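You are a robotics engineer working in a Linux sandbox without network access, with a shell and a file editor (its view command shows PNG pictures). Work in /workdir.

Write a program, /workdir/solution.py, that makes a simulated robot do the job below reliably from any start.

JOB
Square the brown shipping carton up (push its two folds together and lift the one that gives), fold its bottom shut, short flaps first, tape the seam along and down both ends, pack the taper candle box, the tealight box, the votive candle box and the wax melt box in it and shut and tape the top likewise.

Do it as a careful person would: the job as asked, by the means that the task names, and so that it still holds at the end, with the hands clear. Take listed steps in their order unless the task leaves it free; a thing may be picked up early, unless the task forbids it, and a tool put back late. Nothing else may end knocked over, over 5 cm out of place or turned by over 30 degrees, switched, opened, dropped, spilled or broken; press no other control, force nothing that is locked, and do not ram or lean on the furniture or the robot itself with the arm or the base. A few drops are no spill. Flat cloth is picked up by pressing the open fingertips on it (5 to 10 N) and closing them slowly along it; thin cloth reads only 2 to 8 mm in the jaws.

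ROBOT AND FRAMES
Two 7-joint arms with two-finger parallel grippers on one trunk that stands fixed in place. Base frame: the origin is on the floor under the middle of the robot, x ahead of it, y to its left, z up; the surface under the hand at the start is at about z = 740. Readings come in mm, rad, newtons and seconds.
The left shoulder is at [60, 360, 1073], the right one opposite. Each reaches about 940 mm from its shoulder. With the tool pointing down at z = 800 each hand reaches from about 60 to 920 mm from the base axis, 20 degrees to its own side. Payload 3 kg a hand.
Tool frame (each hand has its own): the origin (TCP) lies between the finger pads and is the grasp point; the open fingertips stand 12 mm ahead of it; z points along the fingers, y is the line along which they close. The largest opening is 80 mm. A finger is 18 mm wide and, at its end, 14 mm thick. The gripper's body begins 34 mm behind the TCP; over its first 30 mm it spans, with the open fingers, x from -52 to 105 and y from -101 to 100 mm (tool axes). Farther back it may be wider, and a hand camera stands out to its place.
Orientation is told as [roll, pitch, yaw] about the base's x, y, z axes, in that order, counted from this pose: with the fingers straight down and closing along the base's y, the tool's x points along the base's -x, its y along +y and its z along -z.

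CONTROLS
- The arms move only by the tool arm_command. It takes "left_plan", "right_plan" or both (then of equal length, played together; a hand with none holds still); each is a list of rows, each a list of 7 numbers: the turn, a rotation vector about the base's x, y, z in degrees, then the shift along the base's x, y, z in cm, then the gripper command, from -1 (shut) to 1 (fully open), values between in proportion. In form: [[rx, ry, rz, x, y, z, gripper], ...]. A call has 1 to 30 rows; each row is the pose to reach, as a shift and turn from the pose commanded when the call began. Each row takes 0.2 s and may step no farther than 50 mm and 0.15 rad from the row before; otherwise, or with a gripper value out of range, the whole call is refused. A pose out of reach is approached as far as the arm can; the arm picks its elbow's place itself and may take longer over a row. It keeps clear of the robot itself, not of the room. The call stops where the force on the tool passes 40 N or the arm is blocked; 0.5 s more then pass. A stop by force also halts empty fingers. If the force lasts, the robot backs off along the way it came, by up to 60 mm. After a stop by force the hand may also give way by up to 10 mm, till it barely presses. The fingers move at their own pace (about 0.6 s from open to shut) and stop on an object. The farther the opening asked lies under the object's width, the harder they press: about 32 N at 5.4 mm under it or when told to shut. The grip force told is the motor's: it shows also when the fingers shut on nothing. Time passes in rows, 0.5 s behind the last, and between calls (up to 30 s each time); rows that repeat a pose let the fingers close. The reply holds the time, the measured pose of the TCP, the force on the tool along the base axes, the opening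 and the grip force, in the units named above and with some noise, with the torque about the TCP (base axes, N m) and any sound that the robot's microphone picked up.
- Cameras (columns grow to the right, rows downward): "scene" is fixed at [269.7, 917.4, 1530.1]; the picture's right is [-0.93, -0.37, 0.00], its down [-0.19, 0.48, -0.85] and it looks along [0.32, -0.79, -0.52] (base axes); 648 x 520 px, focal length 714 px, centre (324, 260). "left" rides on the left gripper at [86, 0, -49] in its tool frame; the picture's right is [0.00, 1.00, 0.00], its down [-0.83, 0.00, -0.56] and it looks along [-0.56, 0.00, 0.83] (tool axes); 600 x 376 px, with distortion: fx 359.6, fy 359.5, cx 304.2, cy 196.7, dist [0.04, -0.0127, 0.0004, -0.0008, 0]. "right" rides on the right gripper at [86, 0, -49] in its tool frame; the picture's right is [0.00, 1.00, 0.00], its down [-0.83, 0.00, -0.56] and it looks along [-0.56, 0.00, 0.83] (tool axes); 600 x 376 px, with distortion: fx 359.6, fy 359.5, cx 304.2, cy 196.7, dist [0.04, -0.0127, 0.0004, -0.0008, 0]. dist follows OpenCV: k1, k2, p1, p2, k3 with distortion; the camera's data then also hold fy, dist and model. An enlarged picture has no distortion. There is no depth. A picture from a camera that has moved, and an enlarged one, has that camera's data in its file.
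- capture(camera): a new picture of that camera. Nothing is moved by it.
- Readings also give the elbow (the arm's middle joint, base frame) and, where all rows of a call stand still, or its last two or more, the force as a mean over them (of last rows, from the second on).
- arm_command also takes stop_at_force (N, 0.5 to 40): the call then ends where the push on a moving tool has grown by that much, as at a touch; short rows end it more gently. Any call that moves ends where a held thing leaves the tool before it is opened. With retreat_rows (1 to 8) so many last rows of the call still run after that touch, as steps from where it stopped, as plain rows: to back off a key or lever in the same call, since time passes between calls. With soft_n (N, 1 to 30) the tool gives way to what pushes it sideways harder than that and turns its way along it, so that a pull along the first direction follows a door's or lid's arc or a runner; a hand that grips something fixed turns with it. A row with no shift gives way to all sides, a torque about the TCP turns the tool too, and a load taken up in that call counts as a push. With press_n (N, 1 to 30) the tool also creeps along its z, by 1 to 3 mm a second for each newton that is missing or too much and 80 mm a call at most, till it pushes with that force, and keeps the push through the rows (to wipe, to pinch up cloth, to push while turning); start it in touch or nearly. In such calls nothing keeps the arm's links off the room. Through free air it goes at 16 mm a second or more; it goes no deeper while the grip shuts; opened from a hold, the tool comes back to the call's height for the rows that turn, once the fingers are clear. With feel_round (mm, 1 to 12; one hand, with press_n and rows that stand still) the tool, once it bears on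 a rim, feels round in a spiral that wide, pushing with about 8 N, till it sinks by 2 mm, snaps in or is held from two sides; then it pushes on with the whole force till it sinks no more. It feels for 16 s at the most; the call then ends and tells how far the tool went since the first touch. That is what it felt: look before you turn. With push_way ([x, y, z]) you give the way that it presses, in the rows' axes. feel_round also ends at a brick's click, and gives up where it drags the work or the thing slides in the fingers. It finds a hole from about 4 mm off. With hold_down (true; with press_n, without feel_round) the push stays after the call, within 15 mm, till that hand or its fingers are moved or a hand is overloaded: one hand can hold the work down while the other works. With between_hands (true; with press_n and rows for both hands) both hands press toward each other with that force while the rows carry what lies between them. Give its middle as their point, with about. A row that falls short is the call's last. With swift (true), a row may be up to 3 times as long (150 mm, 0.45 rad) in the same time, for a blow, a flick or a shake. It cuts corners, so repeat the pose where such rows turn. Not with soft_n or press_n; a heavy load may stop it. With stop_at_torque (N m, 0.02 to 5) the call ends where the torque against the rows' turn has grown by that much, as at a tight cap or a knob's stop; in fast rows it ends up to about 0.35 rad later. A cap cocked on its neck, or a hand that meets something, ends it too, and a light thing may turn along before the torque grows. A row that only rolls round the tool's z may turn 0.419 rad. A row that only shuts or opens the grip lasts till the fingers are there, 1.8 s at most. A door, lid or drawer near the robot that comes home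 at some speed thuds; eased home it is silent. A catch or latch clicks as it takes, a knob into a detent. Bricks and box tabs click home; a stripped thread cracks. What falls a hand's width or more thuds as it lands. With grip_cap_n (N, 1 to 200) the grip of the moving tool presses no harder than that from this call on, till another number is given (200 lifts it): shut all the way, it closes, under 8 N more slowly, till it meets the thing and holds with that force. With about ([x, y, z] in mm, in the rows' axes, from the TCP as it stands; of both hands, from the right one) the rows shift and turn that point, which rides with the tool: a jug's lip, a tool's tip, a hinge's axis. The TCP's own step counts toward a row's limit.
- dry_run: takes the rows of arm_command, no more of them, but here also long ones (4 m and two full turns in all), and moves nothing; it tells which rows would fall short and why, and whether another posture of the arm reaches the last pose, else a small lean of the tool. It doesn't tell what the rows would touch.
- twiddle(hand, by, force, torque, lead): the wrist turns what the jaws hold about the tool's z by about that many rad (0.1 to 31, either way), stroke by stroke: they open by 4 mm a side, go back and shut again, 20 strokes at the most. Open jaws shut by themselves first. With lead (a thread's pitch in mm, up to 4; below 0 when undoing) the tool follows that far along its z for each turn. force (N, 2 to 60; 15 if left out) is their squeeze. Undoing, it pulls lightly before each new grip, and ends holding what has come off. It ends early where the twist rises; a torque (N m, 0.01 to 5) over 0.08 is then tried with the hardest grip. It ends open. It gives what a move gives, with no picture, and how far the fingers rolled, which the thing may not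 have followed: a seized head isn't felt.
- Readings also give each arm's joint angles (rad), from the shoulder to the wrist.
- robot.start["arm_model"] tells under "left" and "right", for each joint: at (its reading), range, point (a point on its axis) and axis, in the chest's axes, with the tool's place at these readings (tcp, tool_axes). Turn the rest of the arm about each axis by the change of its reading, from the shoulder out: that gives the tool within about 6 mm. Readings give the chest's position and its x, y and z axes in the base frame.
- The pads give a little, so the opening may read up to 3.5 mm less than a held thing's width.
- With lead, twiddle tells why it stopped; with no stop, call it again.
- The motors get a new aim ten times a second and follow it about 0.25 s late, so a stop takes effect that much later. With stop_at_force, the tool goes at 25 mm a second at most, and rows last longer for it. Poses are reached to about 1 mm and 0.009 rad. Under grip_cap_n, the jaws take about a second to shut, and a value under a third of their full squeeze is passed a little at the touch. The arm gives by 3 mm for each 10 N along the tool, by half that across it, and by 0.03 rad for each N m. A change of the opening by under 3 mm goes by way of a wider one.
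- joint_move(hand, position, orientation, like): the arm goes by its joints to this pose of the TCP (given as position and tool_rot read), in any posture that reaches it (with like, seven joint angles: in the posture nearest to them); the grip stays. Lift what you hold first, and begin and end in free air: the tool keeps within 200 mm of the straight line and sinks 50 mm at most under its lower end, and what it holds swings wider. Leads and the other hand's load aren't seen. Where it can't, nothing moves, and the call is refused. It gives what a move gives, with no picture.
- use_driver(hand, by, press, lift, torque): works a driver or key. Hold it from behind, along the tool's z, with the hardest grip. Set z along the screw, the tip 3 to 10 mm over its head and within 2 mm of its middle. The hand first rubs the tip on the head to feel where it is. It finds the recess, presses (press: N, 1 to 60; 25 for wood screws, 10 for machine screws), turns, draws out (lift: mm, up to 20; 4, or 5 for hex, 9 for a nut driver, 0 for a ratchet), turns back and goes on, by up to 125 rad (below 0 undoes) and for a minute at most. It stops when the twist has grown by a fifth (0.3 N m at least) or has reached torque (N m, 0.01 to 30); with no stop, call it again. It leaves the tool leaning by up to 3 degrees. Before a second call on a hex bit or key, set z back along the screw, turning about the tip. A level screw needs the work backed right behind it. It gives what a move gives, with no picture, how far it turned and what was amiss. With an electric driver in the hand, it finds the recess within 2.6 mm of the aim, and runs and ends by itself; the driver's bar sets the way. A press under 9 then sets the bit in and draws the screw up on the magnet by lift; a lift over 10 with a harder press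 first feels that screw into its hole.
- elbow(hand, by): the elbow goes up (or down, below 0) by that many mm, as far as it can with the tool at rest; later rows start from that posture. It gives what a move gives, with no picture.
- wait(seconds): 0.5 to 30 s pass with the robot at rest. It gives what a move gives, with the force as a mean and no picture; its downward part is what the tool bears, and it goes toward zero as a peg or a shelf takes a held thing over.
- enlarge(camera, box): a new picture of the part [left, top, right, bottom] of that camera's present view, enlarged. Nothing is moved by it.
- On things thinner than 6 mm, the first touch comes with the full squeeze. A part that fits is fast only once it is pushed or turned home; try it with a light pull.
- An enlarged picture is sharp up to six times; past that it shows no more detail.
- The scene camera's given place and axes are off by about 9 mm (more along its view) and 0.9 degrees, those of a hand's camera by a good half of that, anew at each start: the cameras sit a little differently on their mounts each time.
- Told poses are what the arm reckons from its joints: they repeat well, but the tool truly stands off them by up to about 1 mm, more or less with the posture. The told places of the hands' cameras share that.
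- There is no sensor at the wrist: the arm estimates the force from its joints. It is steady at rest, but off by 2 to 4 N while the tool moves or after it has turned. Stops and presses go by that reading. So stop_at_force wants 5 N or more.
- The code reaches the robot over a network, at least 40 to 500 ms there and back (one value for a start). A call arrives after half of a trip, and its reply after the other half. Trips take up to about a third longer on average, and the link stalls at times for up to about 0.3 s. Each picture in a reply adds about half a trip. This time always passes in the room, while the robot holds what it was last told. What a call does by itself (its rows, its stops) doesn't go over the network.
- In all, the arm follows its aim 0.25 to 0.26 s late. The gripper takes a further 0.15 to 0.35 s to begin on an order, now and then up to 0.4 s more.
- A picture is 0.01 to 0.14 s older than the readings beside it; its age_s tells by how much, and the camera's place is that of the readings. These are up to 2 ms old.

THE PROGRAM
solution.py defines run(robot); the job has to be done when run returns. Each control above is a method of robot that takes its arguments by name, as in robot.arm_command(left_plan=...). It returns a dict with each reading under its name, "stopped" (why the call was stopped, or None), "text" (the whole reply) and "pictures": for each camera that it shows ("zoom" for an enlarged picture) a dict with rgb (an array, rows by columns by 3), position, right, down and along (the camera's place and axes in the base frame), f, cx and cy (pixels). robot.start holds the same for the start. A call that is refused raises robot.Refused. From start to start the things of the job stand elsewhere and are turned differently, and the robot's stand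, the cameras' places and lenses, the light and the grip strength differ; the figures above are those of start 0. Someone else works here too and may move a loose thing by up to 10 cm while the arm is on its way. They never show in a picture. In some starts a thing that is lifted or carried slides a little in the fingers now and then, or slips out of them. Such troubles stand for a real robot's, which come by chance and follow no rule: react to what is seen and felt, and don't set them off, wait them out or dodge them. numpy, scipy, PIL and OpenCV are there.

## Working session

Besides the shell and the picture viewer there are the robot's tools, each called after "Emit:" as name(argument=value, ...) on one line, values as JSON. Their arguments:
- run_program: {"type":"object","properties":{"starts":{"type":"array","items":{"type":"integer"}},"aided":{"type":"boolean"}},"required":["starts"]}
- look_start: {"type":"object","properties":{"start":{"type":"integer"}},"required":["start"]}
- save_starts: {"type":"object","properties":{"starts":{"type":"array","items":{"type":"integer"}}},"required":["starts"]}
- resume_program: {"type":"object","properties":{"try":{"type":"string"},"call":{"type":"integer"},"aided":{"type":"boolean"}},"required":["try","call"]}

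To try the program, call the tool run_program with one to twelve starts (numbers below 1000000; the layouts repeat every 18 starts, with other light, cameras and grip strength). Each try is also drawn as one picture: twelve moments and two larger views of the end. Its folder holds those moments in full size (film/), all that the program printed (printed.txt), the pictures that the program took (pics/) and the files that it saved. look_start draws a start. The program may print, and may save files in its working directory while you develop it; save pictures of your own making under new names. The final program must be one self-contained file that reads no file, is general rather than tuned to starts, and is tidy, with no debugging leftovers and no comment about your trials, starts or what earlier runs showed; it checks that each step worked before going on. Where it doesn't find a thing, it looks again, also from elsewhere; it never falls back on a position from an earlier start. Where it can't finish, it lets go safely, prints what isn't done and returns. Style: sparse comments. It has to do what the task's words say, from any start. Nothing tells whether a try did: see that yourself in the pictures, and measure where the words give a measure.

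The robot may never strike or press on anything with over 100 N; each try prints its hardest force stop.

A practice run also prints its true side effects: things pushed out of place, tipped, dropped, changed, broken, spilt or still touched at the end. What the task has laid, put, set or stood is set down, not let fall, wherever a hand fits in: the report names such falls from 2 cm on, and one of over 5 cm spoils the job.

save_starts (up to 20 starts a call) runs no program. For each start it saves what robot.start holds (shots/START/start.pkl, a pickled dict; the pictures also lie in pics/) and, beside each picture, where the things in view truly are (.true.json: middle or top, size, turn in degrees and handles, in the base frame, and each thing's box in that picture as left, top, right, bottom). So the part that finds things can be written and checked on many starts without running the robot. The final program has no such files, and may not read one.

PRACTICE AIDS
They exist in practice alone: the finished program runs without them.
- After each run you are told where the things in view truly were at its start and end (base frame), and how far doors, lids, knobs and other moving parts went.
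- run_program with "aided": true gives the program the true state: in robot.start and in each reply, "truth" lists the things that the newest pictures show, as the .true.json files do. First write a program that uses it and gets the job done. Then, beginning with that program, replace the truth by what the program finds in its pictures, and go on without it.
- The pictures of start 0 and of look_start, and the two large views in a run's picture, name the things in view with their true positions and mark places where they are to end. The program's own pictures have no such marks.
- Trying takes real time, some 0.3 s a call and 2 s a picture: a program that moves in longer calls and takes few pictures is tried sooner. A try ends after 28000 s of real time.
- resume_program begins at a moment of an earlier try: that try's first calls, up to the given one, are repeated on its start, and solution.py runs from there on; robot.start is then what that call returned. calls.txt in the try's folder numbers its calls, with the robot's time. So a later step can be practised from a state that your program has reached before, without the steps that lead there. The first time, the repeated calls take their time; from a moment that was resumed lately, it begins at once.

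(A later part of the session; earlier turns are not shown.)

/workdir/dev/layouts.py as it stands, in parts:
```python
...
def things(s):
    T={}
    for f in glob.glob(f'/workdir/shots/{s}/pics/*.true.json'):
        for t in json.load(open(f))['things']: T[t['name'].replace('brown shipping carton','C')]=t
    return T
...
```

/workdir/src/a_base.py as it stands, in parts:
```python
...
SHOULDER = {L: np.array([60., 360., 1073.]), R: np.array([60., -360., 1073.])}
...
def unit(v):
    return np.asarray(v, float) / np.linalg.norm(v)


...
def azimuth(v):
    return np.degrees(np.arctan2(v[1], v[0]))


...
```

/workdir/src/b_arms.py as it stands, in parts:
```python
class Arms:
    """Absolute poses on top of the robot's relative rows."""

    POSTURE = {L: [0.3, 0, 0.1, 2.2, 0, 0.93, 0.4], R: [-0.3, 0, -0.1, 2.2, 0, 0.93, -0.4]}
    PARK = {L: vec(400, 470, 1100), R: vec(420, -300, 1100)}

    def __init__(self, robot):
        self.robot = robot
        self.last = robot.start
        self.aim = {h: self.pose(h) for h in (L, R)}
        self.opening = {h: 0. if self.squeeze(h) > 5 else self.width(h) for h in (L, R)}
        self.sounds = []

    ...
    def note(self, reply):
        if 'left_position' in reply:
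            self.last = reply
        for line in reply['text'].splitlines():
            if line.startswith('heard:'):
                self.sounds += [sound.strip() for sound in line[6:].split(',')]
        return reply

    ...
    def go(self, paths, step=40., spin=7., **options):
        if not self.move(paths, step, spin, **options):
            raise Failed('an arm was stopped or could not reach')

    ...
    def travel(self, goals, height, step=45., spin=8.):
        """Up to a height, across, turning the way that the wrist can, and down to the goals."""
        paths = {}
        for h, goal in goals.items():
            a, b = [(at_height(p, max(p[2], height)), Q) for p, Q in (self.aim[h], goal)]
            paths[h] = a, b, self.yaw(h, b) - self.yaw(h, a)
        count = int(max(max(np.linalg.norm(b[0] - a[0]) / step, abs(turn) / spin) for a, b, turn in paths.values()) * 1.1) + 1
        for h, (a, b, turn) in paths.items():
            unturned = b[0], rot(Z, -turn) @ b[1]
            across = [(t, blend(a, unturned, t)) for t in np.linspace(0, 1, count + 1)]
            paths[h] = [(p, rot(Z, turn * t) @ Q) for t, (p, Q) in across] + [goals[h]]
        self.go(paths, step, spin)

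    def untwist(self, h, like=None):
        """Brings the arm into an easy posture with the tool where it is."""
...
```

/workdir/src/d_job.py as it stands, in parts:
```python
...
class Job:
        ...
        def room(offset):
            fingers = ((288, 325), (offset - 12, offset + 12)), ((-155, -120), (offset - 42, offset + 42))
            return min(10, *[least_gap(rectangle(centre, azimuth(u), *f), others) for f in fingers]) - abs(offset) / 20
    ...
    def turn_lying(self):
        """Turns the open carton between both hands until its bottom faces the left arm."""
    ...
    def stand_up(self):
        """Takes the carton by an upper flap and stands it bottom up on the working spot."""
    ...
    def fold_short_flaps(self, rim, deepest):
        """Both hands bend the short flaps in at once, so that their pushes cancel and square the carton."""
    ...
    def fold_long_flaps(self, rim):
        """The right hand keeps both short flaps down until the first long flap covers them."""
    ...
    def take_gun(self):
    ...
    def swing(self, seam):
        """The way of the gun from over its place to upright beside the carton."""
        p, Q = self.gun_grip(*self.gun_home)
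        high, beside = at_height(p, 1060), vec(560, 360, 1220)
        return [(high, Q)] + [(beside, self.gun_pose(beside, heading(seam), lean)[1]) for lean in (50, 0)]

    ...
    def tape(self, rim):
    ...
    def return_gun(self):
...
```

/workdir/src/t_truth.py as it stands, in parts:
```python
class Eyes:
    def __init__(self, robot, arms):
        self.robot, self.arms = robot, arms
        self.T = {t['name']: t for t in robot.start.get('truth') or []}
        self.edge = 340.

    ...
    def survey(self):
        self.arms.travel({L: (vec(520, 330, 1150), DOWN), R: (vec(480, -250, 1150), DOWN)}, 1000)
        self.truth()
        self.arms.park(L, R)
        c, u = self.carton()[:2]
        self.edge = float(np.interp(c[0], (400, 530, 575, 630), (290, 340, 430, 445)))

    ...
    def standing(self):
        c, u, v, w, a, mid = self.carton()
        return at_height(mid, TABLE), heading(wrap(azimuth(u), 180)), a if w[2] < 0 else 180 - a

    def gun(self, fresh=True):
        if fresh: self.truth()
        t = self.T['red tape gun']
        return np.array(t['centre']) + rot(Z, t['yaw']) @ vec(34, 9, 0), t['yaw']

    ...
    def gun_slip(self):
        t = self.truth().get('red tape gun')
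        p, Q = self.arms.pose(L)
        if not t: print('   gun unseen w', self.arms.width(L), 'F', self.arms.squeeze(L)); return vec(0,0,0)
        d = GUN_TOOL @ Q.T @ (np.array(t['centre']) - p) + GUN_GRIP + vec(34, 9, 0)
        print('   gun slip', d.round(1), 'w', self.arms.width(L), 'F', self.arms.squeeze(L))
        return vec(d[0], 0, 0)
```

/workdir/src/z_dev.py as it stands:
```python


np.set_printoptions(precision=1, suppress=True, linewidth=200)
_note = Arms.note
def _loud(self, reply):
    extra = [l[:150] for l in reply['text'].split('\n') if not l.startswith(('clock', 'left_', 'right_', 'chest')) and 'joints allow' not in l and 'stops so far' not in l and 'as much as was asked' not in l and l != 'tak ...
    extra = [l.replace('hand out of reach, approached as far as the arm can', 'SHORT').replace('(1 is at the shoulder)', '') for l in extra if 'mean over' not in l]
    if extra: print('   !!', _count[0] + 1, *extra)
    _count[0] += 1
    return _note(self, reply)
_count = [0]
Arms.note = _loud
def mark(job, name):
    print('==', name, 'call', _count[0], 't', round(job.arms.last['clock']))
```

View /workdir/runs/042_start4/film.png

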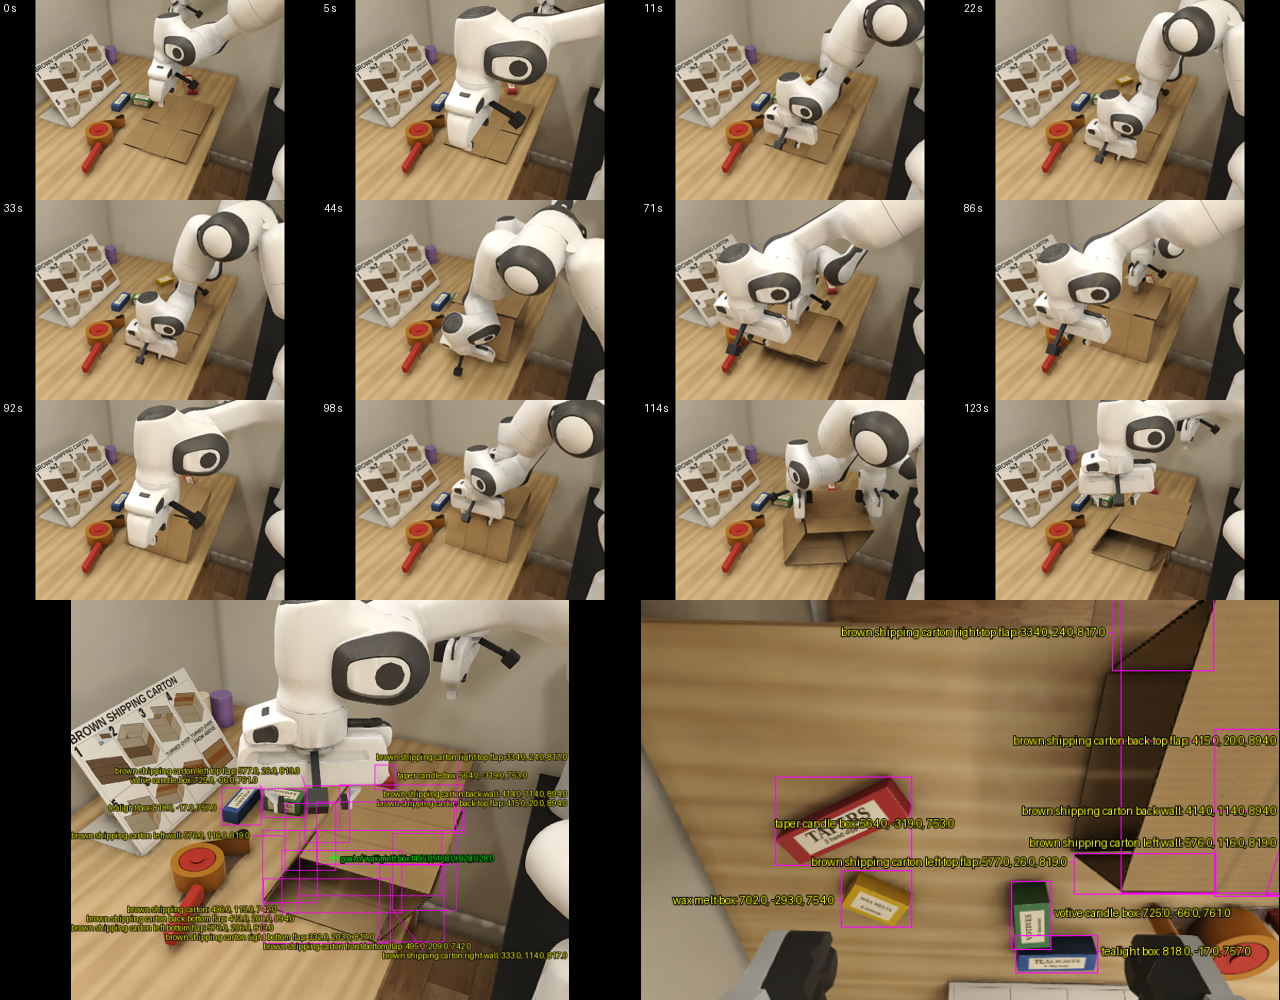

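```bash
cd /workdir; python3 - <<'E'
s=open('src/b_arms.py').read()
s=s.replace("""        self.go(paths, step, spin)

    def untwist""","""        self.go({h: path[0] for h, path in paths.items()}, step, spin)
        for first in range(1, count + 2, 8):
            self.raise_elbows(*paths)
            self.go({h: path[first:first + 8] for h, path in paths.items()}, step, spin)

    def raise_elbows(self, *hands):
        \"\"\"Keeps the elbows from swinging out into the room.\"\"\"
        for h in hands:
            p, Q = self.aim[h]
            sideways = unit(np.cross(Z, p - 250 * Q[:, 2] - SHOULDER[h]))
            if abs((self.last[h + '_elbow'] - SHOULDER[h]) @ sideways) > 60:
                self.note(self.robot.elbow(hand=h, by=200))

    def untwist""")
open('src/b_arms.py','w').write(s)
s=open('src/z_dev.py').read()
s=s.replace("    _count[0] += 1\n","""    _count[0] += 1
    if 'left_position' in reply:
        with open('log.txt', 'a') as f:
            for h in (L, R): print(_count[0], h[0], *[np.round(reply[h + k], d).tolist() for k, d in (('_position', 0), ('_tool_rot', 2), ('_force', 1), ('_joint angles', 2), ('_elbow', 0), ('_grip_width', 1))], file=f)
""",1)
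open('src/z_dev.py','w').write(s)
E
cat > /tmp/m2.py <<'E'
def run(robot):
    j=Job(robot); j.eyes.survey(); j.eyes.edge=340
    j.turn_lying(); mark(j,'turn'); j.stand_up(); mark(j,'stand')
    j.fold_short_flaps(186.5,{L:120,R:120}); mark(j,'short'); j.fold_long_flaps(186.5); mark(j,'long')
    s=j.eyes.standing()[1]; j.take_gun(); mark(j,'gun')
    j.arms.go({L:j.swing(azimuth(s))},35,6); j.eyes.gun_slip(); print(j.arms.last['left_joint angles']); mark(j,'swing')
    j.tape(186.5); mark(j,'taped'); j.return_gun(); mark(j,'back'); print(j.eyes.gun())
E
./mk < /tmp/m2.py
```

```text
(no output)
```

Emit:
resume_program(try="042_start4", call=53, aided=true)

```text
start 4: the program crashed; ended at 101 s after 14 calls; force stops 0; side effects: none; picture: runs/043_start4/film.png
truly, at the start (base frame, mm): brown shipping carton middle [530.0, 105.0, 742.0], turned -90.0 degrees; taper candle box middle [564.0, -319.0, 753.0], turned 118.0 degrees; brown shipping carton inside top [485.0, 105.0, 828.0], turned -90.0 degrees; tealight box middle [818.0, -17.0, 757.0], turned 93.0 degrees; votive candle box middle [725.0, -66.0, 761.0], turned -173.0 degrees; wax melt box middle [702.0, -293.0, 754.0], turned 58.0 degrees; brown shipping carton left wall middle [530.0, 140.0, 749.0], turned to 2.0 degrees (shut 90.0, open 0.0); brown shipping carton left bottom flap middle [440.0, 140.0, 749.0], turned to 0.0 degrees (shut 90.0, open 0.0); brown shipping carton front bottom flap middle [436.0, 105.0, 742.0], turned to 0.0 degrees (shut 90.0, open 0.0); brown shipping carton left top flap middle [620.0, 140.0, 749.0], turned to 0.0 degrees (shut 90.0, open 0.0); brown shipping carton front top flap middle [624.0, 105.0, 742.0], turned to 0.0 degrees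 (shut 90.0, open 0.0); brown shipping carton back wall middle [530.0, -65.0, 752.0], turned to 178.0 degrees (shut 90.0, open 0.0); brown shipping carton back bottom flap middle [436.0, -65.0, 752.0], turned to 0.0 degrees (shut 90.0, open 0.0); red tape gun middle [754.0, 271.0, 769.0], turned -80.0 degrees; brown shipping carton back top flap middle [624.0, -65.0, 752.0], turned to 0.0 degrees (shut 90.0, open 0.0); brown shipping carton right top flap middle [620.0, -100.0, 745.0], turned to -0.0 degrees (shut 90.0, open 0.0)
truly, at the end (base frame, mm): brown shipping carton middle [530.0, 97.0, 742.0], turned -90.0 degrees; taper candle box middle [564.0, -319.0, 753.0], turned 118.0 degrees; tealight box middle [818.0, -17.0, 757.0], turned 93.0 degrees; votive candle box middle [725.0, -66.0, 761.0], turned -173.0 degrees; wax melt box middle [702.0, -293.0, 754.0], turned 58.0 degrees; brown shipping carton right bottom flap middle [440.0, -60.0, 820.0], turned to 0.0 degrees (shut 90.0, open 0.0); brown shipping carton back bottom flap middle [436.0, 27.0, 900.0], turned to 0.0 degrees (shut 90.0, open 0.0); brown shipping carton right wall middle [530.0, -60.0, 820.0], turned to 65.5 degrees (shut 90.0, open 0.0); brown shipping carton back wall middle [530.0, 27.0, 900.0], turned to 114.5 degrees (shut 90.0, open 0.0); brown shipping carton left bottom flap middle [440.0, 184.0, 822.0], turned to 0.0 degrees (shut 90.0, open 0.0); brown shipping carton right top flap middle [620.0, -60.0, 820.0], turned to 0.0 degrees (shut 90.0, open 0.0); brown shipping carton left wall middle [530.0, 184.0, 822.0], turned to 65.5 degrees (shut 90.0, open 0.0); brown shipping carton back top flap middle [624.0, 27.0, 900.0], turned to 0.0 degrees (shut 90.0, open 0.0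)
truly, parts that move: brown shipping carton left wall turns from 90 (shut) to 0 (open) degrees: 2 at the start, 2 to 133.6 on the way, 65.5 at the end; brown shipping carton left bottom flap turns from 90 (shut) to 0 (open) degrees: 0 at the start, 0 to 0 on the way, 0 at the end; brown shipping carton front bottom flap turns from 90 (shut) to 0 (open) degrees: 0 at the start, 0 to 0.1 on the way, 0.1 at the end; brown shipping carton left top flap turns from 90 (shut) to 0 (open) degrees: 0 at the start, 0 to 0 on the way, 0 at the end; brown shipping carton front top flap turns from 90 (shut) to 0 (open) degrees: 0 at the start, 0 to 0.1 on the way, 0.1 at the end; brown shipping carton back wall turns from 90 (shut) to 0 (open) degrees: 178 at the start, 46.4 to 178 on the way, 114.5 at the end; brown shipping carton back bottom flap turns from 90 (shut) to 0 (open) degrees: 0 at the start, 0 to 0 on the way, 0 at the end; brown shipping carton back top flap turns from 90 (shut) to 0 (open) degrees: 0 at the start, 0 to 0 on the way, 0 at the end
   !! 2 left SHORT: row 1
   C [530.  62. 821.] u-90 a66 wz0.00
   C [530.  62. 821.] u-90 a66 wz0.00
Traceback (most recent call last):
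  File "solution.py", line 672, in run
    j.turn_lying(); mark(j,'turn'); j.stand_up(); mark(j,'stand')
    ~~~~~~~~~~~~^^
  File "solution.py", line 456, in turn_lying
    spot = self.turning_spot(centre)
  File "solution.py", line 358, in turning_spot
    others = self.box_outlines() + self.gun_outlines()
                                   ~~~~~~~~~~~~~~~~~^^
  File "solution.py", line 353, in gun_outlines
    hub, yaw = self.eyes.gun(False)
               ~~~~~~~~~~~~~^^^^^^^
  File "solution.py", line 319, in gun
    t = self.T['red tape gun']
        ~~~~~~^^^^^^^^^^^^^^^^
KeyError: 'red tape gun'
```

```bash
cd /workdir; head -8 runs/043*/log.txt
cat > mk <<'E'
#!/bin/bash
cd /workdir; (cat src/a_base.py src/b_arms.py ${EYES:-src/t_truth.py} src/d_job.py src/z_dev.py; 
if [ -n "$LAY" ]; then python3 -c "
import sys; sys.path.insert(0,'dev'); from layouts import things
print('KNOWN =', {n:dict(centre=t['centre'],yaw=t['yaw']) for n,t in things($LAY).items() if 'box' in n or 'gun' in n})"; else echo 'KNOWN = {}'; fi; cat -) > solution.py; python3 -m py_compile solution.py
E
sed -i "s/self.T = {t\['name'\]: t for t in robot.start.get('truth') or \[\]}/self.T = {**KNOWN, **{t['name']: t for t in robot.start.get('truth') or []}}/" src/t_truth.py
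LAY=4 ./mk < /tmp/m2.py; grep KNOWN solution.py
```

```text
1 l [400.0, 470.0, 1100.0] [-0.0, 0.0, -0.0] [3.0, 0.8, 1.6] [-0.74, -0.67, 0.37, 2.58, 0.25, 1.21, -0.54] [-19.0, 246.0, 1369.0] 40.0
1 r [420.0, -300.0, 1100.0] [0.0, 0.0, 0.0] [-0.7, 0.7, -0.3] [0.22, -0.6, -0.05, 2.57, -0.03, 1.17, 0.19] [-45.0, -387.0, 1381.0] 79.9
2 l [400.0, 470.0, 1100.0] [-0.0, 0.0, -0.0] [0.4, -0.1, 0.7] [-0.58, -0.64, 0.23, 2.58, 0.15, 1.19, -0.45] [-33.0, 277.0, 1375.0] 40.0
2 r [420.0, -300.0, 1100.0] [0.0, 0.0, 0.0] [-0.9, -0.2, 0.2] [0.22, -0.59, -0.05, 2.57, -0.03, 1.17, 0.19] [-45.0, -387.0, 1381.0] 79.9
3 l [520.0, 330.0, 1150.0] [0.0, 0.0, 0.0] [0.1, -0.5, -0.3] [-0.49, -0.35, 0.49, 2.2, 0.17, 1.26, -0.08] [42.0, 306.0, 1395.0] 40.0
3 r [480.0, -250.0, 1150.0] [0.0, 0.0, 0.0] [-1.4, -0.7, -1.0] [0.25, -0.39, 0.0, 2.27, 0.0, 1.26, 0.25] [17.0, -370.0, 1397.0] 79.9
7 l [520.0, 330.0, 1150.0] [0.0, -0.0, 0.0] [0.2, -0.7, 0.0] [-0.49, -0.36, 0.49, 2.2, 0.17, 1.26, -0.08] [41.0, 306.0, 1395.0] 40.0
7 r [480.0, -250.0, 1150.0] [0.0, 0.0, 0.0] [-1.0, -1.0, -0.7] [0.25, -0.39, 0.0, 2.27, 0.0, 1.26, 0.25] [17.0, -371.0, 1397.0] 79.9
        self.T = {**KNOWN, **{t['name']: t for t in robot.start.get('truth') or []}}
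KNOWN = {'taper candle box': {'centre': [564.0, -319.0, 753.0], 'yaw': 118.0}, 'tealight box': {'centre': [818.0, -17.0, 757.0], 'yaw': 93.0}, 'votive candle box': {'centre': [725.0, -66.0, 761.0], 'yaw': -173.0}, 'wax melt box': {'centre': [702.0, -293.0, 754.0], 'yaw': 58.0}, 'red tape gun': {'centre': [754.0, 271.0, 769.0], 'yaw': -80.0}}
```

Emit:
resume_program(try="042_start4", call=53, aided=true)

```text
start 4: the program crashed; ended at 134 s after 32 calls; force stops 0; side effects: none; picture: runs/044_start4/film.png
truly, at the start (base frame, mm): brown shipping carton middle [530.0, 105.0, 742.0], turned -90.0 degrees; taper candle box middle [564.0, -319.0, 753.0], turned 118.0 degrees; brown shipping carton inside top [485.0, 105.0, 828.0], turned -90.0 degrees; tealight box middle [818.0, -17.0, 757.0], turned 93.0 degrees; votive candle box middle [725.0, -66.0, 761.0], turned -173.0 degrees; wax melt box middle [702.0, -293.0, 754.0], turned 58.0 degrees; brown shipping carton left wall middle [530.0, 140.0, 749.0], turned to 2.0 degrees (shut 90.0, open 0.0); brown shipping carton left bottom flap middle [440.0, 140.0, 749.0], turned to 0.0 degrees (shut 90.0, open 0.0); brown shipping carton front bottom flap middle [436.0, 105.0, 742.0], turned to 0.0 degrees (shut 90.0, open 0.0); brown shipping carton left top flap middle [620.0, 140.0, 749.0], turned to 0.0 degrees (shut 90.0, open 0.0); brown shipping carton front top flap middle [624.0, 105.0, 742.0], turned to 0.0 degrees (shut 90.0, open 0.0); brown shipping carton back wall middle [530.0, -65.0, 752.0], turned to 178.0 degrees (shut 90.0, open 0.0); brown shipping carton back bottom flap middle [436.0, -65.0, 752.0], turned to 0.0 degrees (shut 90.0, open 0.0); red tape gun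 middle [754.0, 271.0, 769.0], turned -80.0 degrees; brown shipping carton back top flap middle [624.0, -65.0, 752.0], turned to 0.0 degrees (shut 90.0, open 0.0); brown shipping carton right top flap middle [620.0, -100.0, 745.0], turned to -0.0 degrees (shut 90.0, open 0.0)
truly, at the end (base frame, mm): brown shipping carton middle [491.0, 115.0, 742.0], turned -179.0 degrees; taper candle box middle [564.0, -319.0, 753.0], turned 118.0 degrees; brown shipping carton inside top [491.0, 159.0, 828.0], turned -179.0 degrees; tealight box middle [818.0, -17.0, 757.0], turned 93.0 degrees; votive candle box middle [725.0, -66.0, 761.0], turned -173.0 degrees; wax melt box middle [702.0, -293.0, 754.0], turned 58.0 degrees; brown shipping carton back bottom flap middle [413.0, 208.0, 897.0], turned to 0.0 degrees (shut 90.0, open 0.0); brown shipping carton back top flap middle [415.0, 20.0, 897.0], turned to 0.0 degrees (shut 90.0, open 0.0); brown shipping carton back wall middle [414.0, 114.0, 897.0], turned to 117.0 degrees (shut 90.0, open 0.0); brown shipping carton left bottom flap middle [573.0, 205.0, 820.0], turned to 0.0 degrees (shut 90.0, open 0.0); brown shipping carton right top flap middle [332.0, 23.0, 818.0], turned to 0.0 degrees (shut 90.0, open 0.0); brown shipping carton right bottom flap middle [330.0, 203.0, 818.0], turned to 0.0 degrees (shut 90.0, open 0.0); brown shipping carton left wall middle [574.0, 116.0, 820.0], turned to 63.0 degrees (shut 90.0, open 0.0); brown shipping carton front bottom flap middle [490.0, 208.0, 742.0], turned to 0.7 degrees (shut 90.0, open 0.0); brown shipping carton right wall middle [331.0, 113.0, 819.0], turned to 63.0 degrees (shut 90.0, open 0.0); brown shipping carton left top flap middle [575.0, 26.0, 820.0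], turned to 0.0 degrees (shut 90.0, open 0.0)
truly, parts that move: brown shipping carton left wall turns from 90 (shut) to 0 (open) degrees: 2 at the start, 2 to 65.5 on the way, 63 at the end; brown shipping carton left bottom flap turns from 90 (shut) to 0 (open) degrees: 0 at the start, 0 to 0 on the way, 0 at the end; brown shipping carton front bottom flap turns from 90 (shut) to 0 (open) degrees: 0 at the start, 0 to 0.7 on the way, 0.7 at the end; brown shipping carton left top flap turns from 90 (shut) to 0 (open) degrees: 0 at the start, 0 to 0 on the way, 0 at the end; brown shipping carton front top flap turns from 90 (shut) to 0 (open) degrees: 0 at the start, 0 to 0.9 on the way, 0.9 at the end; brown shipping carton back wall turns from 90 (shut) to 0 (open) degrees: 178 at the start, 114.5 to 178 on the way, 117 at the end; brown shipping carton back bottom flap turns from 90 (shut) to 0 (open) degrees: 0 at the start, 0 to 0 on the way, 0 at the end; brown shipping carton back top flap turns from 90 (shut) to 0 (open) degrees: 0 at the start, 0 to 0 on the way, 0 at the end
   !! 2 left SHORT: row 1
   C [530.  62. 821.] u-90 a66 wz0.00
   C [530.  62. 821.] u-90 a66 wz0.00
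turn spot [485. 110. 740.]
   !! 31 left SHORT: row 1
   !! 32 the right forearm leant on something, up to 22 N stopped in row 2 (right hand): the arm was blocked (forearm on something outside); the commanded pose is now the measured one
Traceback (most recent call last):
  File "solution.py", line 673, in run
    j.turn_lying(); mark(j,'turn'); j.stand_up(); mark(j,'stand')
    ~~~~~~~~~~~~^^
  File "solution.py", line 477, in turn_lying
    arms.park(L, R)
    ~~~~~~~~~^^^^^^
  File "solution.py", line 252, in park
    self.travel({h: (self.PARK[h], DOWN) for h in hands}, 1080)
    ~~~~~~~~~~~^^^^^^^^^^^^^^^^^^^^^^^^^^^^^^^^^^^^^^^^^^^^^^^^
  File "solution.py", line 234, in travel
    self.go({h: path[first:first + 8] for h, path in paths.items()}, step, spin)
    ~~~~~~~^^^^^^^^^^^^^^^^^^^^^^^^^^^^^^^^^^^^^^^^^^^^^^^^^^^^^^^^^^^^^^^^^^^^^
  File "solution.py", line 204, in go
    raise Failed('an arm was stopped or could not reach')
<run_path>.Failed: an arm was stopped or could not reach
```

```bash
cd /workdir; grep ' r ' runs/044*/log.txt | tail -18;  grep ' l ' runs/044*/log.txt | tail -5
```

```text
15 r [420.0, -300.0, 1100.0] [0.0, 0.0, 0.0] [-0.8, -0.7, 0.5] [0.24, -0.59, -0.06, 2.56, -0.04, 1.17, 0.2] [-44.0, -390.0, 1381.0] 79.9
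16 r [488.0, -192.0, 1038.0] [0.0, -0.0, 0.97] [-0.8, -1.9, -0.5] [0.48, -0.22, -0.1, 2.41, -0.03, 0.96, -0.58] [72.0, -363.0, 1399.0] 79.9
17 r [530.0, -125.0, 952.0] [-0.0, -0.0, 1.57] [0.2, -0.4, -1.5] [0.54, 0.1, -0.08, 2.28, 0.01, 0.76, -1.11] [160.0, -308.0, 1380.0] 79.9
18 r [530.0, -125.0, 892.0] [-0.0, -0.0, 1.57] [0.2, 0.1, -1.7] [0.53, 0.22, -0.06, 2.31, 0.02, 0.61, -1.12] [190.0, -290.0, 1364.0] 79.9
19 r [530.0, -125.0, 892.0] [-0.0, -0.0, 1.57] [-0.4, -0.5, -1.7] [0.53, 0.21, -0.06, 2.31, 0.02, 0.61, -1.12] [190.0, -290.0, 1364.0] 79.9
20 r [530.0, -110.0, 891.0] [-0.0, 0.0, 1.57] [-0.4, -0.4, -1.5] [0.55, 0.23, -0.05, 2.29, 0.02, 0.62, -1.09] [193.0, -285.0, 1362.0] 79.9
21 r [530.0, -109.0, 892.0] [-0.0, -0.0, 1.57] [-0.6, -1.2, -1.8] [0.55, 0.23, -0.05, 2.29, 0.02, 0.62, -1.09] [193.0, -285.0, 1362.0] 79.9
22 r [530.0, -108.0, 892.0] [-0.0, -0.0, 1.57] [0.1, -0.4, -1.6] [0.55, 0.23, -0.05, 2.28, 0.02, 0.62, -1.09] [193.0, -284.0, 1361.0] 79.9
23 r [530.0, -107.0, 892.0] [-0.0, -0.0, 1.57] [0.5, -1.6, -1.4] [0.55, 0.23, -0.05, 2.28, 0.02, 0.62, -1.09] [193.0, -284.0, 1361.0] 79.9
24 r [530.0, -107.0, 892.0] [-0.0, -0.0, 1.57] [-0.6, -3.8, -1.6] [0.55, 0.23, -0.05, 2.28, 0.02, 0.62, -1.09] [193.0, -284.0, 1361.0] 79.9
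25 r [304.0, 17.0, 891.0] [-0.01, -0.0, 0.48] [-3.0, -1.5, -1.4] [0.82, 0.04, 0.18, 2.57, -0.03, 0.54, 0.54] [113.0, -282.0, 1386.0] 79.9
26 r [282.0, 110.0, 892.0] [-0.0, 0.0, 0.0] [-4.7, -0.1, -1.6] [1.0, 0.2, 0.13, 2.33, -0.05, 0.61, 1.16] [129.0, -233.0, 1366.0] 79.9
27 r [263.0, 110.0, 892.0] [0.0, -0.0, 0.0] [1.2, -0.7, -0.1] [1.02, 0.18, 0.14, 2.36, -0.05, 0.6, 1.2] [122.0, -237.0, 1369.0] 79.9
28 r [263.0, 109.0, 1080.0] [0.0, -0.0, 0.0] [-0.5, 0.2, -1.1] [0.99, -0.12, 0.17, 2.18, 0.02, 1.08, 1.14] [72.0, -316.0, 1396.0] 79.9
29 r [313.0, -21.0, 1086.0] [0.0, 0.0, 0.0] [-1.1, 0.3, 0.5] [0.92, -0.39, 0.01, 2.44, 0.0, 1.09, 0.92] [33.0, -395.0, 1397.0] 79.9
30 r [364.0, -152.0, 1093.0] [0.0, 0.0, 0.0] [-1.0, 0.9, -0.8] [0.78, -0.59, -0.16, 2.57, -0.09, 1.15, 0.68] [-8.0, -445.0, 1381.0] 79.9
31 r [364.0, -152.0, 1093.0] [0.0, -0.0, 0.0] [-1.0, 0.4, -0.6] [0.78, -0.59, -0.16, 2.57, -0.09, 1.15, 0.68] [-8.0, -445.0, 1381.0] 79.9
32 r [367.0, -160.0, 1092.0] [0.0, 0.0, 0.0] [-0.3, 0.4, 0.0] [0.77, -0.6, -0.17, 2.58, -0.1, 1.15, 0.67] [-9.0, -447.0, 1380.0] 79.9
28 l [573.0, 110.0, 1080.0] [0.0, 0.0, -3.14] [0.1, 4.5, 0.7] [-0.3, 0.08, 0.77, 1.97, -0.06, 1.11, -2.64] [158.0, 330.0, 1383.0] 79.9
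29 l [518.0, 226.0, 1086.0] [0.01, 0.0, -2.13] [-0.2, 2.6, 0.4] [-0.39, -0.28, 0.64, 2.28, 0.19, 1.09, -2.0] [56.0, 306.0, 1395.0] 79.9
30 l [463.0, 341.0, 1093.0] [0.01, 0.0, -1.13] [0.4, 1.7, 1.0] [-0.6, -0.56, 0.58, 2.48, 0.32, 1.16, -1.35] [-5.0, 260.0, 1377.0] 79.9
31 l [463.0, 341.0, 1093.0] [0.01, 0.0, -1.13] [0.2, 2.3, -0.2] [-0.09, -0.47, 0.13, 2.48, 0.06, 1.12, -1.13] [-8.0, 343.0, 1392.0] 79.9
32 l [460.0, 349.0, 1093.0] [0.01, 0.0, -1.06] [-0.6, 2.4, 1.3] [-0.11, -0.48, 0.13, 2.49, 0.06, 1.12, -1.08] [-12.0, 342.0, 1391.0] 79.9
```

```bash
cd /workdir; sed -i "s/PARK = {L: vec(400, 470, 1100), R: vec(420, -300, 1100)}/PARK = {L: vec(480, 450, 1100), R: vec(530, -290, 1100)}/; s/@ sideways) > 60:/@ sideways) > (70 if h == L else 35):/" src/b_arms.py; LAY=4 ./mk < /tmp/m2.py
```

```text
(no output)
```

Emit:
resume_program(try="042_start4", call=53, aided=true)

```text
start 4: the program crashed; ended at 309 s after 139 calls; force stops 1, the hardest at 58 N; side effects: order gun is still touched; order carton back bottom is still touched; order carton front bottom is still touched; picture: runs/045_start4/film.png
truly, at the start (base frame, mm): brown shipping carton middle [530.0, 105.0, 742.0], turned -90.0 degrees; taper candle box middle [564.0, -319.0, 753.0], turned 118.0 degrees; brown shipping carton inside top [485.0, 105.0, 828.0], turned -90.0 degrees; tealight box middle [818.0, -17.0, 757.0], turned 93.0 degrees; votive candle box middle [725.0, -66.0, 761.0], turned -173.0 degrees; wax melt box middle [702.0, -293.0, 754.0], turned 58.0 degrees; brown shipping carton left wall middle [530.0, 140.0, 749.0], turned to 2.0 degrees (shut 90.0, open 0.0); brown shipping carton left bottom flap middle [440.0, 140.0, 749.0], turned to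 0.0 degrees (shut 90.0, open 0.0); brown shipping carton front bottom flap middle [436.0, 105.0, 742.0], turned to 0.0 degrees (shut 90.0, open 0.0); brown shipping carton left top flap middle [620.0, 140.0, 749.0], turned to 0.0 degrees (shut 90.0, open 0.0); brown shipping carton front top flap middle [624.0, 105.0, 742.0], turned to 0.0 degrees (shut 90.0, open 0.0); brown shipping carton back wall middle [530.0, -65.0, 752.0], turned to 178.0 degrees (shut 90.0, open 0.0); brown shipping carton back bottom flap middle [436.0, -65.0, 752.0], turned to 0.0 degrees (shut 90.0, open 0.0); red tape gun middle [754.0, 271.0, 769.0], turned -80.0 degrees; brown shipping carton back top flap middle [624.0, -65.0, 752.0], turned to 0.0 degrees (shut 90.0, open 0.0); brown shipping carton right top flap middle [620.0, -100.0, 745.0], turned to -0.0 degrees (shut 90.0, open 0.0)
truly, at the end (base frame, mm): brown shipping carton middle [451.0, 45.0, 876.0], turned -145.0 degrees; brown shipping carton inside top [501.0, -26.0, 921.0], turned -145.0 degrees; tealight box middle [818.0, -17.0, 757.0], turned 93.0 degrees; votive candle box middle [725.0, -66.0, 761.0], turned -173.0 degrees; brown shipping carton left bottom flap middle [564.0, 19.0, 925.0], turned to 87.9 degrees (shut 90.0, open 0.0); red tape gun middle [290.0, -45.0, 1024.0], turned 122.0 degrees; brown shipping carton left wall middle [600.0, 43.0, 876.0], turned to 89.0 degrees (shut 90.0, open 0.0); brown shipping carton front bottom flap middle [469.0, 19.0, 957.0], turned to 45.6 degrees (shut 90.0, open 0.0); brown shipping carton back bottom flap middle [529.0, -70.0, 952.0], turned to 54.4 degrees (shut 90.0, open 0.0); brown shipping carton left top flap middle [600.0, 43.0, 787.0], turned to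 0.0 degrees (shut 90.0, open 0.0); brown shipping carton back wall middle [549.0, -99.0, 876.0], turned to 91.0 degrees (shut 90.0, open 0.0); brown shipping carton right bottom flap middle [436.0, -73.0, 925.0], turned to 88.3 degrees (shut 90.0, open 0.0); brown shipping carton front top flap middle [451.0, 44.0, 783.0], turned to 0.8 degrees (shut 90.0, open 0.0); brown shipping carton right wall middle [401.0, -98.0, 876.0], turned to 89.0 degrees (shut 90.0, open 0.0); brown shipping carton right top flap middle [401.0, -97.0, 787.0], turned to -0.0 degrees (shut 90.0, open 0.0)
truly, parts that move: brown shipping carton left wall turns from 90 (shut) to 0 (open) degrees: 2 at the start, 2 to 89.9 on the way, 89 at the end; brown shipping carton left bottom flap turns from 90 (shut) to 0 (open) degrees: 0 at the start, 0 to 120.3 on the way, 87.9 at the end; brown shipping carton front bottom flap turns from 90 (shut) to 0 (open) degrees: 0 at the start, -1.5 to 48 on the way, 45.6 at the end; brown shipping carton left top flap turns from 90 (shut) to 0 (open) degrees: 0 at the start, 0 to 0 on the way, 0 at the end; brown shipping carton front top flap turns from 90 (shut) to 0 (open) degrees: 0 at the start, -0.7 to 1.7 on the way, 0.8 at the end; brown shipping carton back wall turns from 90 (shut) to 0 (open) degrees: 178 at the start, 90.1 to 178 on the way, 91 at the end; brown shipping carton back bottom flap turns from 90 (shut) to 0 (open) degrees: 0 at the start, -3.2 to 55 on the way, 54.4 at the end; brown shipping carton back top flap turns from 90 (shut) to 0 (open) degrees: 0 at the start, 0 to 3.6 on the way, 2.1 at the end
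   !! 2 left SHORT: row 1
   C [530.  62. 821.] u-90 a66 wz0.00
   C [530.  62. 821.] u-90 a66 wz0.00
turn spot [485. 110. 740.]
   !! 31 left SHORT: row 1
   !! 33 left SHORT: row 1
   C [457. 118. 817.] u-178 a60 wz0.00
== turn call 37 t 137
   C [457. 118. 817.] u-178 a60 wz0.00
flap width 3.3 22.1
spot [490.  30. 740.] 20.495857639729856
== stand call 52 t 166
   C [479.  26. 876.] u-151 a78 wz-1.00
   !! 58 right SHORT: row 1
== short call 65 t 194
   C [480.  25. 876.] u-158 a88 wz-1.00 lb64 rb64
holder [-0.1  0.8  6.1]
   C [488.  28. 876.] u-158 a88 wz-1.00 lb93 rb94
   C [488.  28. 876.] u-158 a88 wz-1.00 fb45 lb93 rb94
   C [491.  24. 876.] u-160 a88 wz-1.00 fb42 lb89 rb84
   !! 92 right SHORT: row 1
   !! 101 right SHORT: row 1
   !! 103 right SHORT: row 1
== long call 104 t 263
   C [487.  28. 876.] u-160 a89 wz-1.00 kb43 fb36 lb87 rb87
q [-0.291, 0.848, 0.335, 1.714, 0.445, 0.604, 1.311]
   gun slip [ 6.6  0.8 -1.5] w 21.8 F 21.6
== gun call 119 t 277
   gun slip [ 5.7 -0.2 -1.2] w 21.8 F 21.3
[-0.709, -0.276, 0.321, 2.178, 1.161, 1.475, -1.901]
== swing call 124 t 287
   C [487.  28. 876.] u-160 a89 wz-1.00 kb43 fb36 lb87 rb87
   gun slip [ 5.8  0.2 -2.1] w 21.8 F 21.3
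(-160, -44, 0, 0) [-1.7  0.5 -5. ] 21.8
[-0.15, -1.14, 1.176, 2.791, 2.201, 0.972, -1.567]
   !! 134 right SHORT: row 1
   !! 139 stopped in row 1 (right hand): the force on the tool passed its limit at 58 N (the readings are from after the stop); the commanded pose is now the me
Traceback (most recent call last):
  File "solution.py", line 677, in run
    j.tape(186.5); mark(j,'taped'); j.return_gun(); mark(j,'back'); print(j.eyes.gun())
    ~~~~~~^^^^^^^
  File "solution.py", line 621, in tape
    arms.go({R: holder(80, 0, -5.5, -45, 30)}, 5)
    ~~~~~~~^^^^^^^^^^^^^^^^^^^^^^^^^^^^^^^^^^^^^^
  File "solution.py", line 204, in go
    raise Failed('an arm was stopped or could not reach')
<run_path>.Failed: an arm was stopped or could not reach
```

View /workdir/runs/045_start4/film.png

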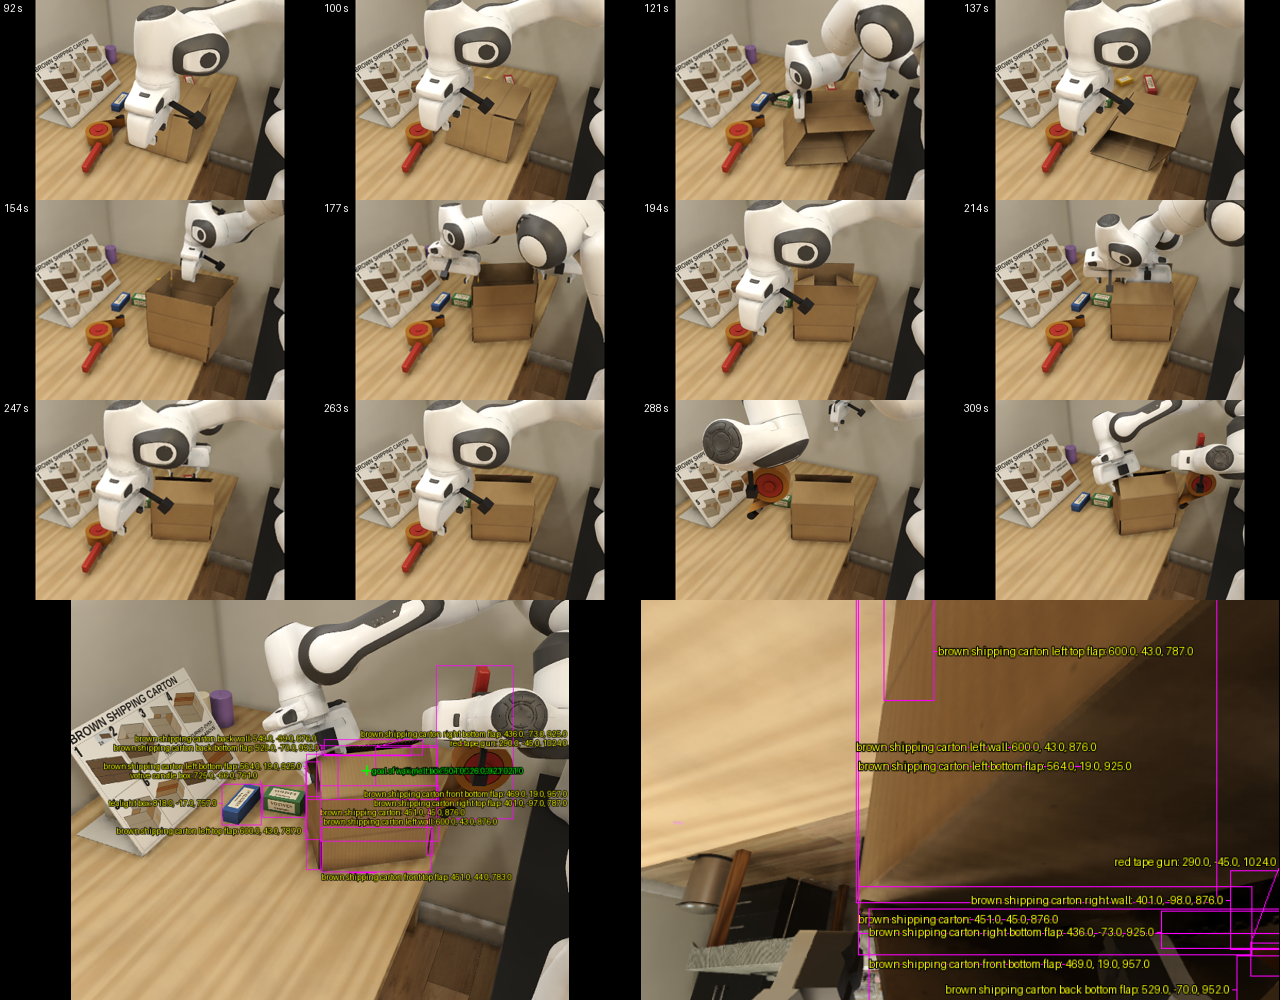

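```bash
cd /workdir; tail -22 runs/045*/log.txt
```

```text
120 l [575.0, 356.0, 1207.0] [-1.18, -0.45, -0.14] [0.7, -1.3, -2.4] [-0.64, -0.01, 0.25, 1.98, 1.11, 1.74, -0.98] [134.0, 389.0, 1390.0] 21.8
120 r [530.0, -290.0, 1100.0] [-0.0, -0.0, 0.0] [-0.5, 0.1, 0.4] [0.63, -0.27, -0.45, 2.26, -0.13, 1.12, 0.25] [71.0, -397.0, 1397.0] 79.9
121 l [561.0, 360.0, 1221.0] [-0.02, -1.07, -1.2] [-1.0, 0.8, -5.9] [-0.71, -0.28, 0.32, 2.18, 1.16, 1.48, -1.9] [69.0, 333.0, 1398.0] 21.8
121 r [530.0, -290.0, 1100.0] [-0.0, -0.0, 0.0] [0.2, -0.4, -0.1] [0.63, -0.27, -0.45, 2.26, -0.13, 1.12, 0.25] [71.0, -397.0, 1397.0] 79.9
131 l [305.0, -38.0, 1162.0] [-0.01, -1.07, -1.21] [-1.0, 0.9, -5.3] [-0.13, -1.19, 0.95, 2.7, 1.91, 1.02, -1.37] [-205.0, 258.0, 1234.0] 21.8
131 r [530.0, -290.0, 1100.0] [-0.0, -0.0, 0.0] [-1.0, -0.5, -0.1] [0.63, -0.27, -0.45, 2.26, -0.13, 1.12, 0.25] [71.0, -397.0, 1397.0] 79.9
132 l [306.0, -37.0, 1068.0] [-0.01, -1.07, -1.21] [-1.7, 0.5, -5.0] [-0.15, -1.14, 1.18, 2.79, 2.2, 0.97, -1.57] [-199.0, 244.0, 1234.0] 21.8
132 r [530.0, -290.0, 1100.0] [-0.0, -0.0, 0.0] [-1.0, -0.8, 0.2] [0.63, -0.27, -0.45, 2.26, -0.13, 1.12, 0.25] [71.0, -397.0, 1397.0] 79.9
133 l [306.0, -37.0, 1068.0] [-0.01, -1.07, -1.21] [-1.2, 0.2, -5.1] [-0.15, -1.14, 1.18, 2.79, 2.2, 0.97, -1.57] [-199.0, 244.0, 1234.0] 21.8
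133 r [530.0, -290.0, 1100.0] [-0.0, -0.0, 0.0] [-1.1, -1.0, -0.2] [0.63, -0.27, -0.45, 2.26, -0.13, 1.12, 0.25] [71.0, -397.0, 1397.0] 64.0
134 l [306.0, -37.0, 1068.0] [-0.01, -1.07, -1.21] [-1.1, 0.2, -5.5] [-0.15, -1.14, 1.18, 2.79, 2.2, 0.97, -1.57] [-199.0, 244.0, 1234.0] 21.8
134 r [530.0, -290.0, 1100.0] [-0.0, -0.0, 0.0] [-0.8, -1.0, -0.2] [0.63, -0.27, -0.45, 2.26, -0.13, 1.12, 0.25] [71.0, -397.0, 1397.0] 64.0
135 l [306.0, -37.0, 1068.0] [-0.01, -1.07, -1.21] [-1.8, 1.1, -4.4] [-0.15, -1.14, 1.18, 2.79, 2.2, 0.97, -1.57] [-199.0, 244.0, 1234.0] 21.8
135 r [542.0, -164.0, 1074.0] [0.0, -0.19, 0.98] [-0.8, -1.6, -2.0] [0.89, -0.18, -0.51, 2.29, 0.02, 0.86, -0.62] [100.0, -375.0, 1397.0] 64.0
136 l [306.0, -37.0, 1068.0] [-0.01, -1.07, -1.21] [-1.2, 1.3, -5.4] [-0.15, -1.14, 1.18, 2.79, 2.2, 0.97, -1.57] [-199.0, 244.0, 1234.0] 21.8
136 r [553.0, -38.0, 1047.0] [-0.0, -0.38, 1.97] [-0.5, -1.6, -2.4] [0.96, 0.15, -0.5, 1.99, 0.53, 1.06, -1.78] [161.0, -286.0, 1375.0] 64.0
137 l [306.0, -37.0, 1068.0] [-0.01, -1.07, -1.21] [0.2, 1.5, -4.4] [-0.15, -1.14, 1.18, 2.79, 2.2, 0.97, -1.57] [-199.0, 244.0, 1234.0] 21.8
137 r [561.0, 56.0, 1011.0] [-0.0, -0.53, 2.71] [-1.0, -0.7, -1.8] [0.84, 0.58, -0.37, 1.44, 0.61, 1.53, -2.35] [240.0, -203.0, 1296.0] 64.0
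138 l [305.0, -37.0, 1068.0] [0.01, -1.07, -1.23] [-1.4, 0.8, -4.5] [-0.15, -1.14, 1.18, 2.79, 2.2, 0.97, -1.57] [-200.0, 244.0, 1233.0] 21.8
138 r [564.0, 56.0, 955.0] [-0.0, -0.51, 2.67] [-3.9, -2.9, 35.6] [0.87, 0.63, -0.38, 1.5, 0.65, 1.41, -2.38] [244.0, -191.0, 1283.0] 62.5
139 l [306.0, -37.0, 1069.0] [-0.0, -1.07, -1.22] [-1.3, 1.6, -4.6] [-0.15, -1.14, 1.18, 2.79, 2.2, 0.97, -1.57] [-199.0, 244.0, 1234.0] 21.8
139 r [566.0, 57.0, 956.0] [0.01, -0.5, 2.65] [-1.7, -1.8, 5.0] [0.86, 0.63, -0.38, 1.5, 0.64, 1.4, -2.36] [244.0, -192.0, 1284.0] 65.1
```

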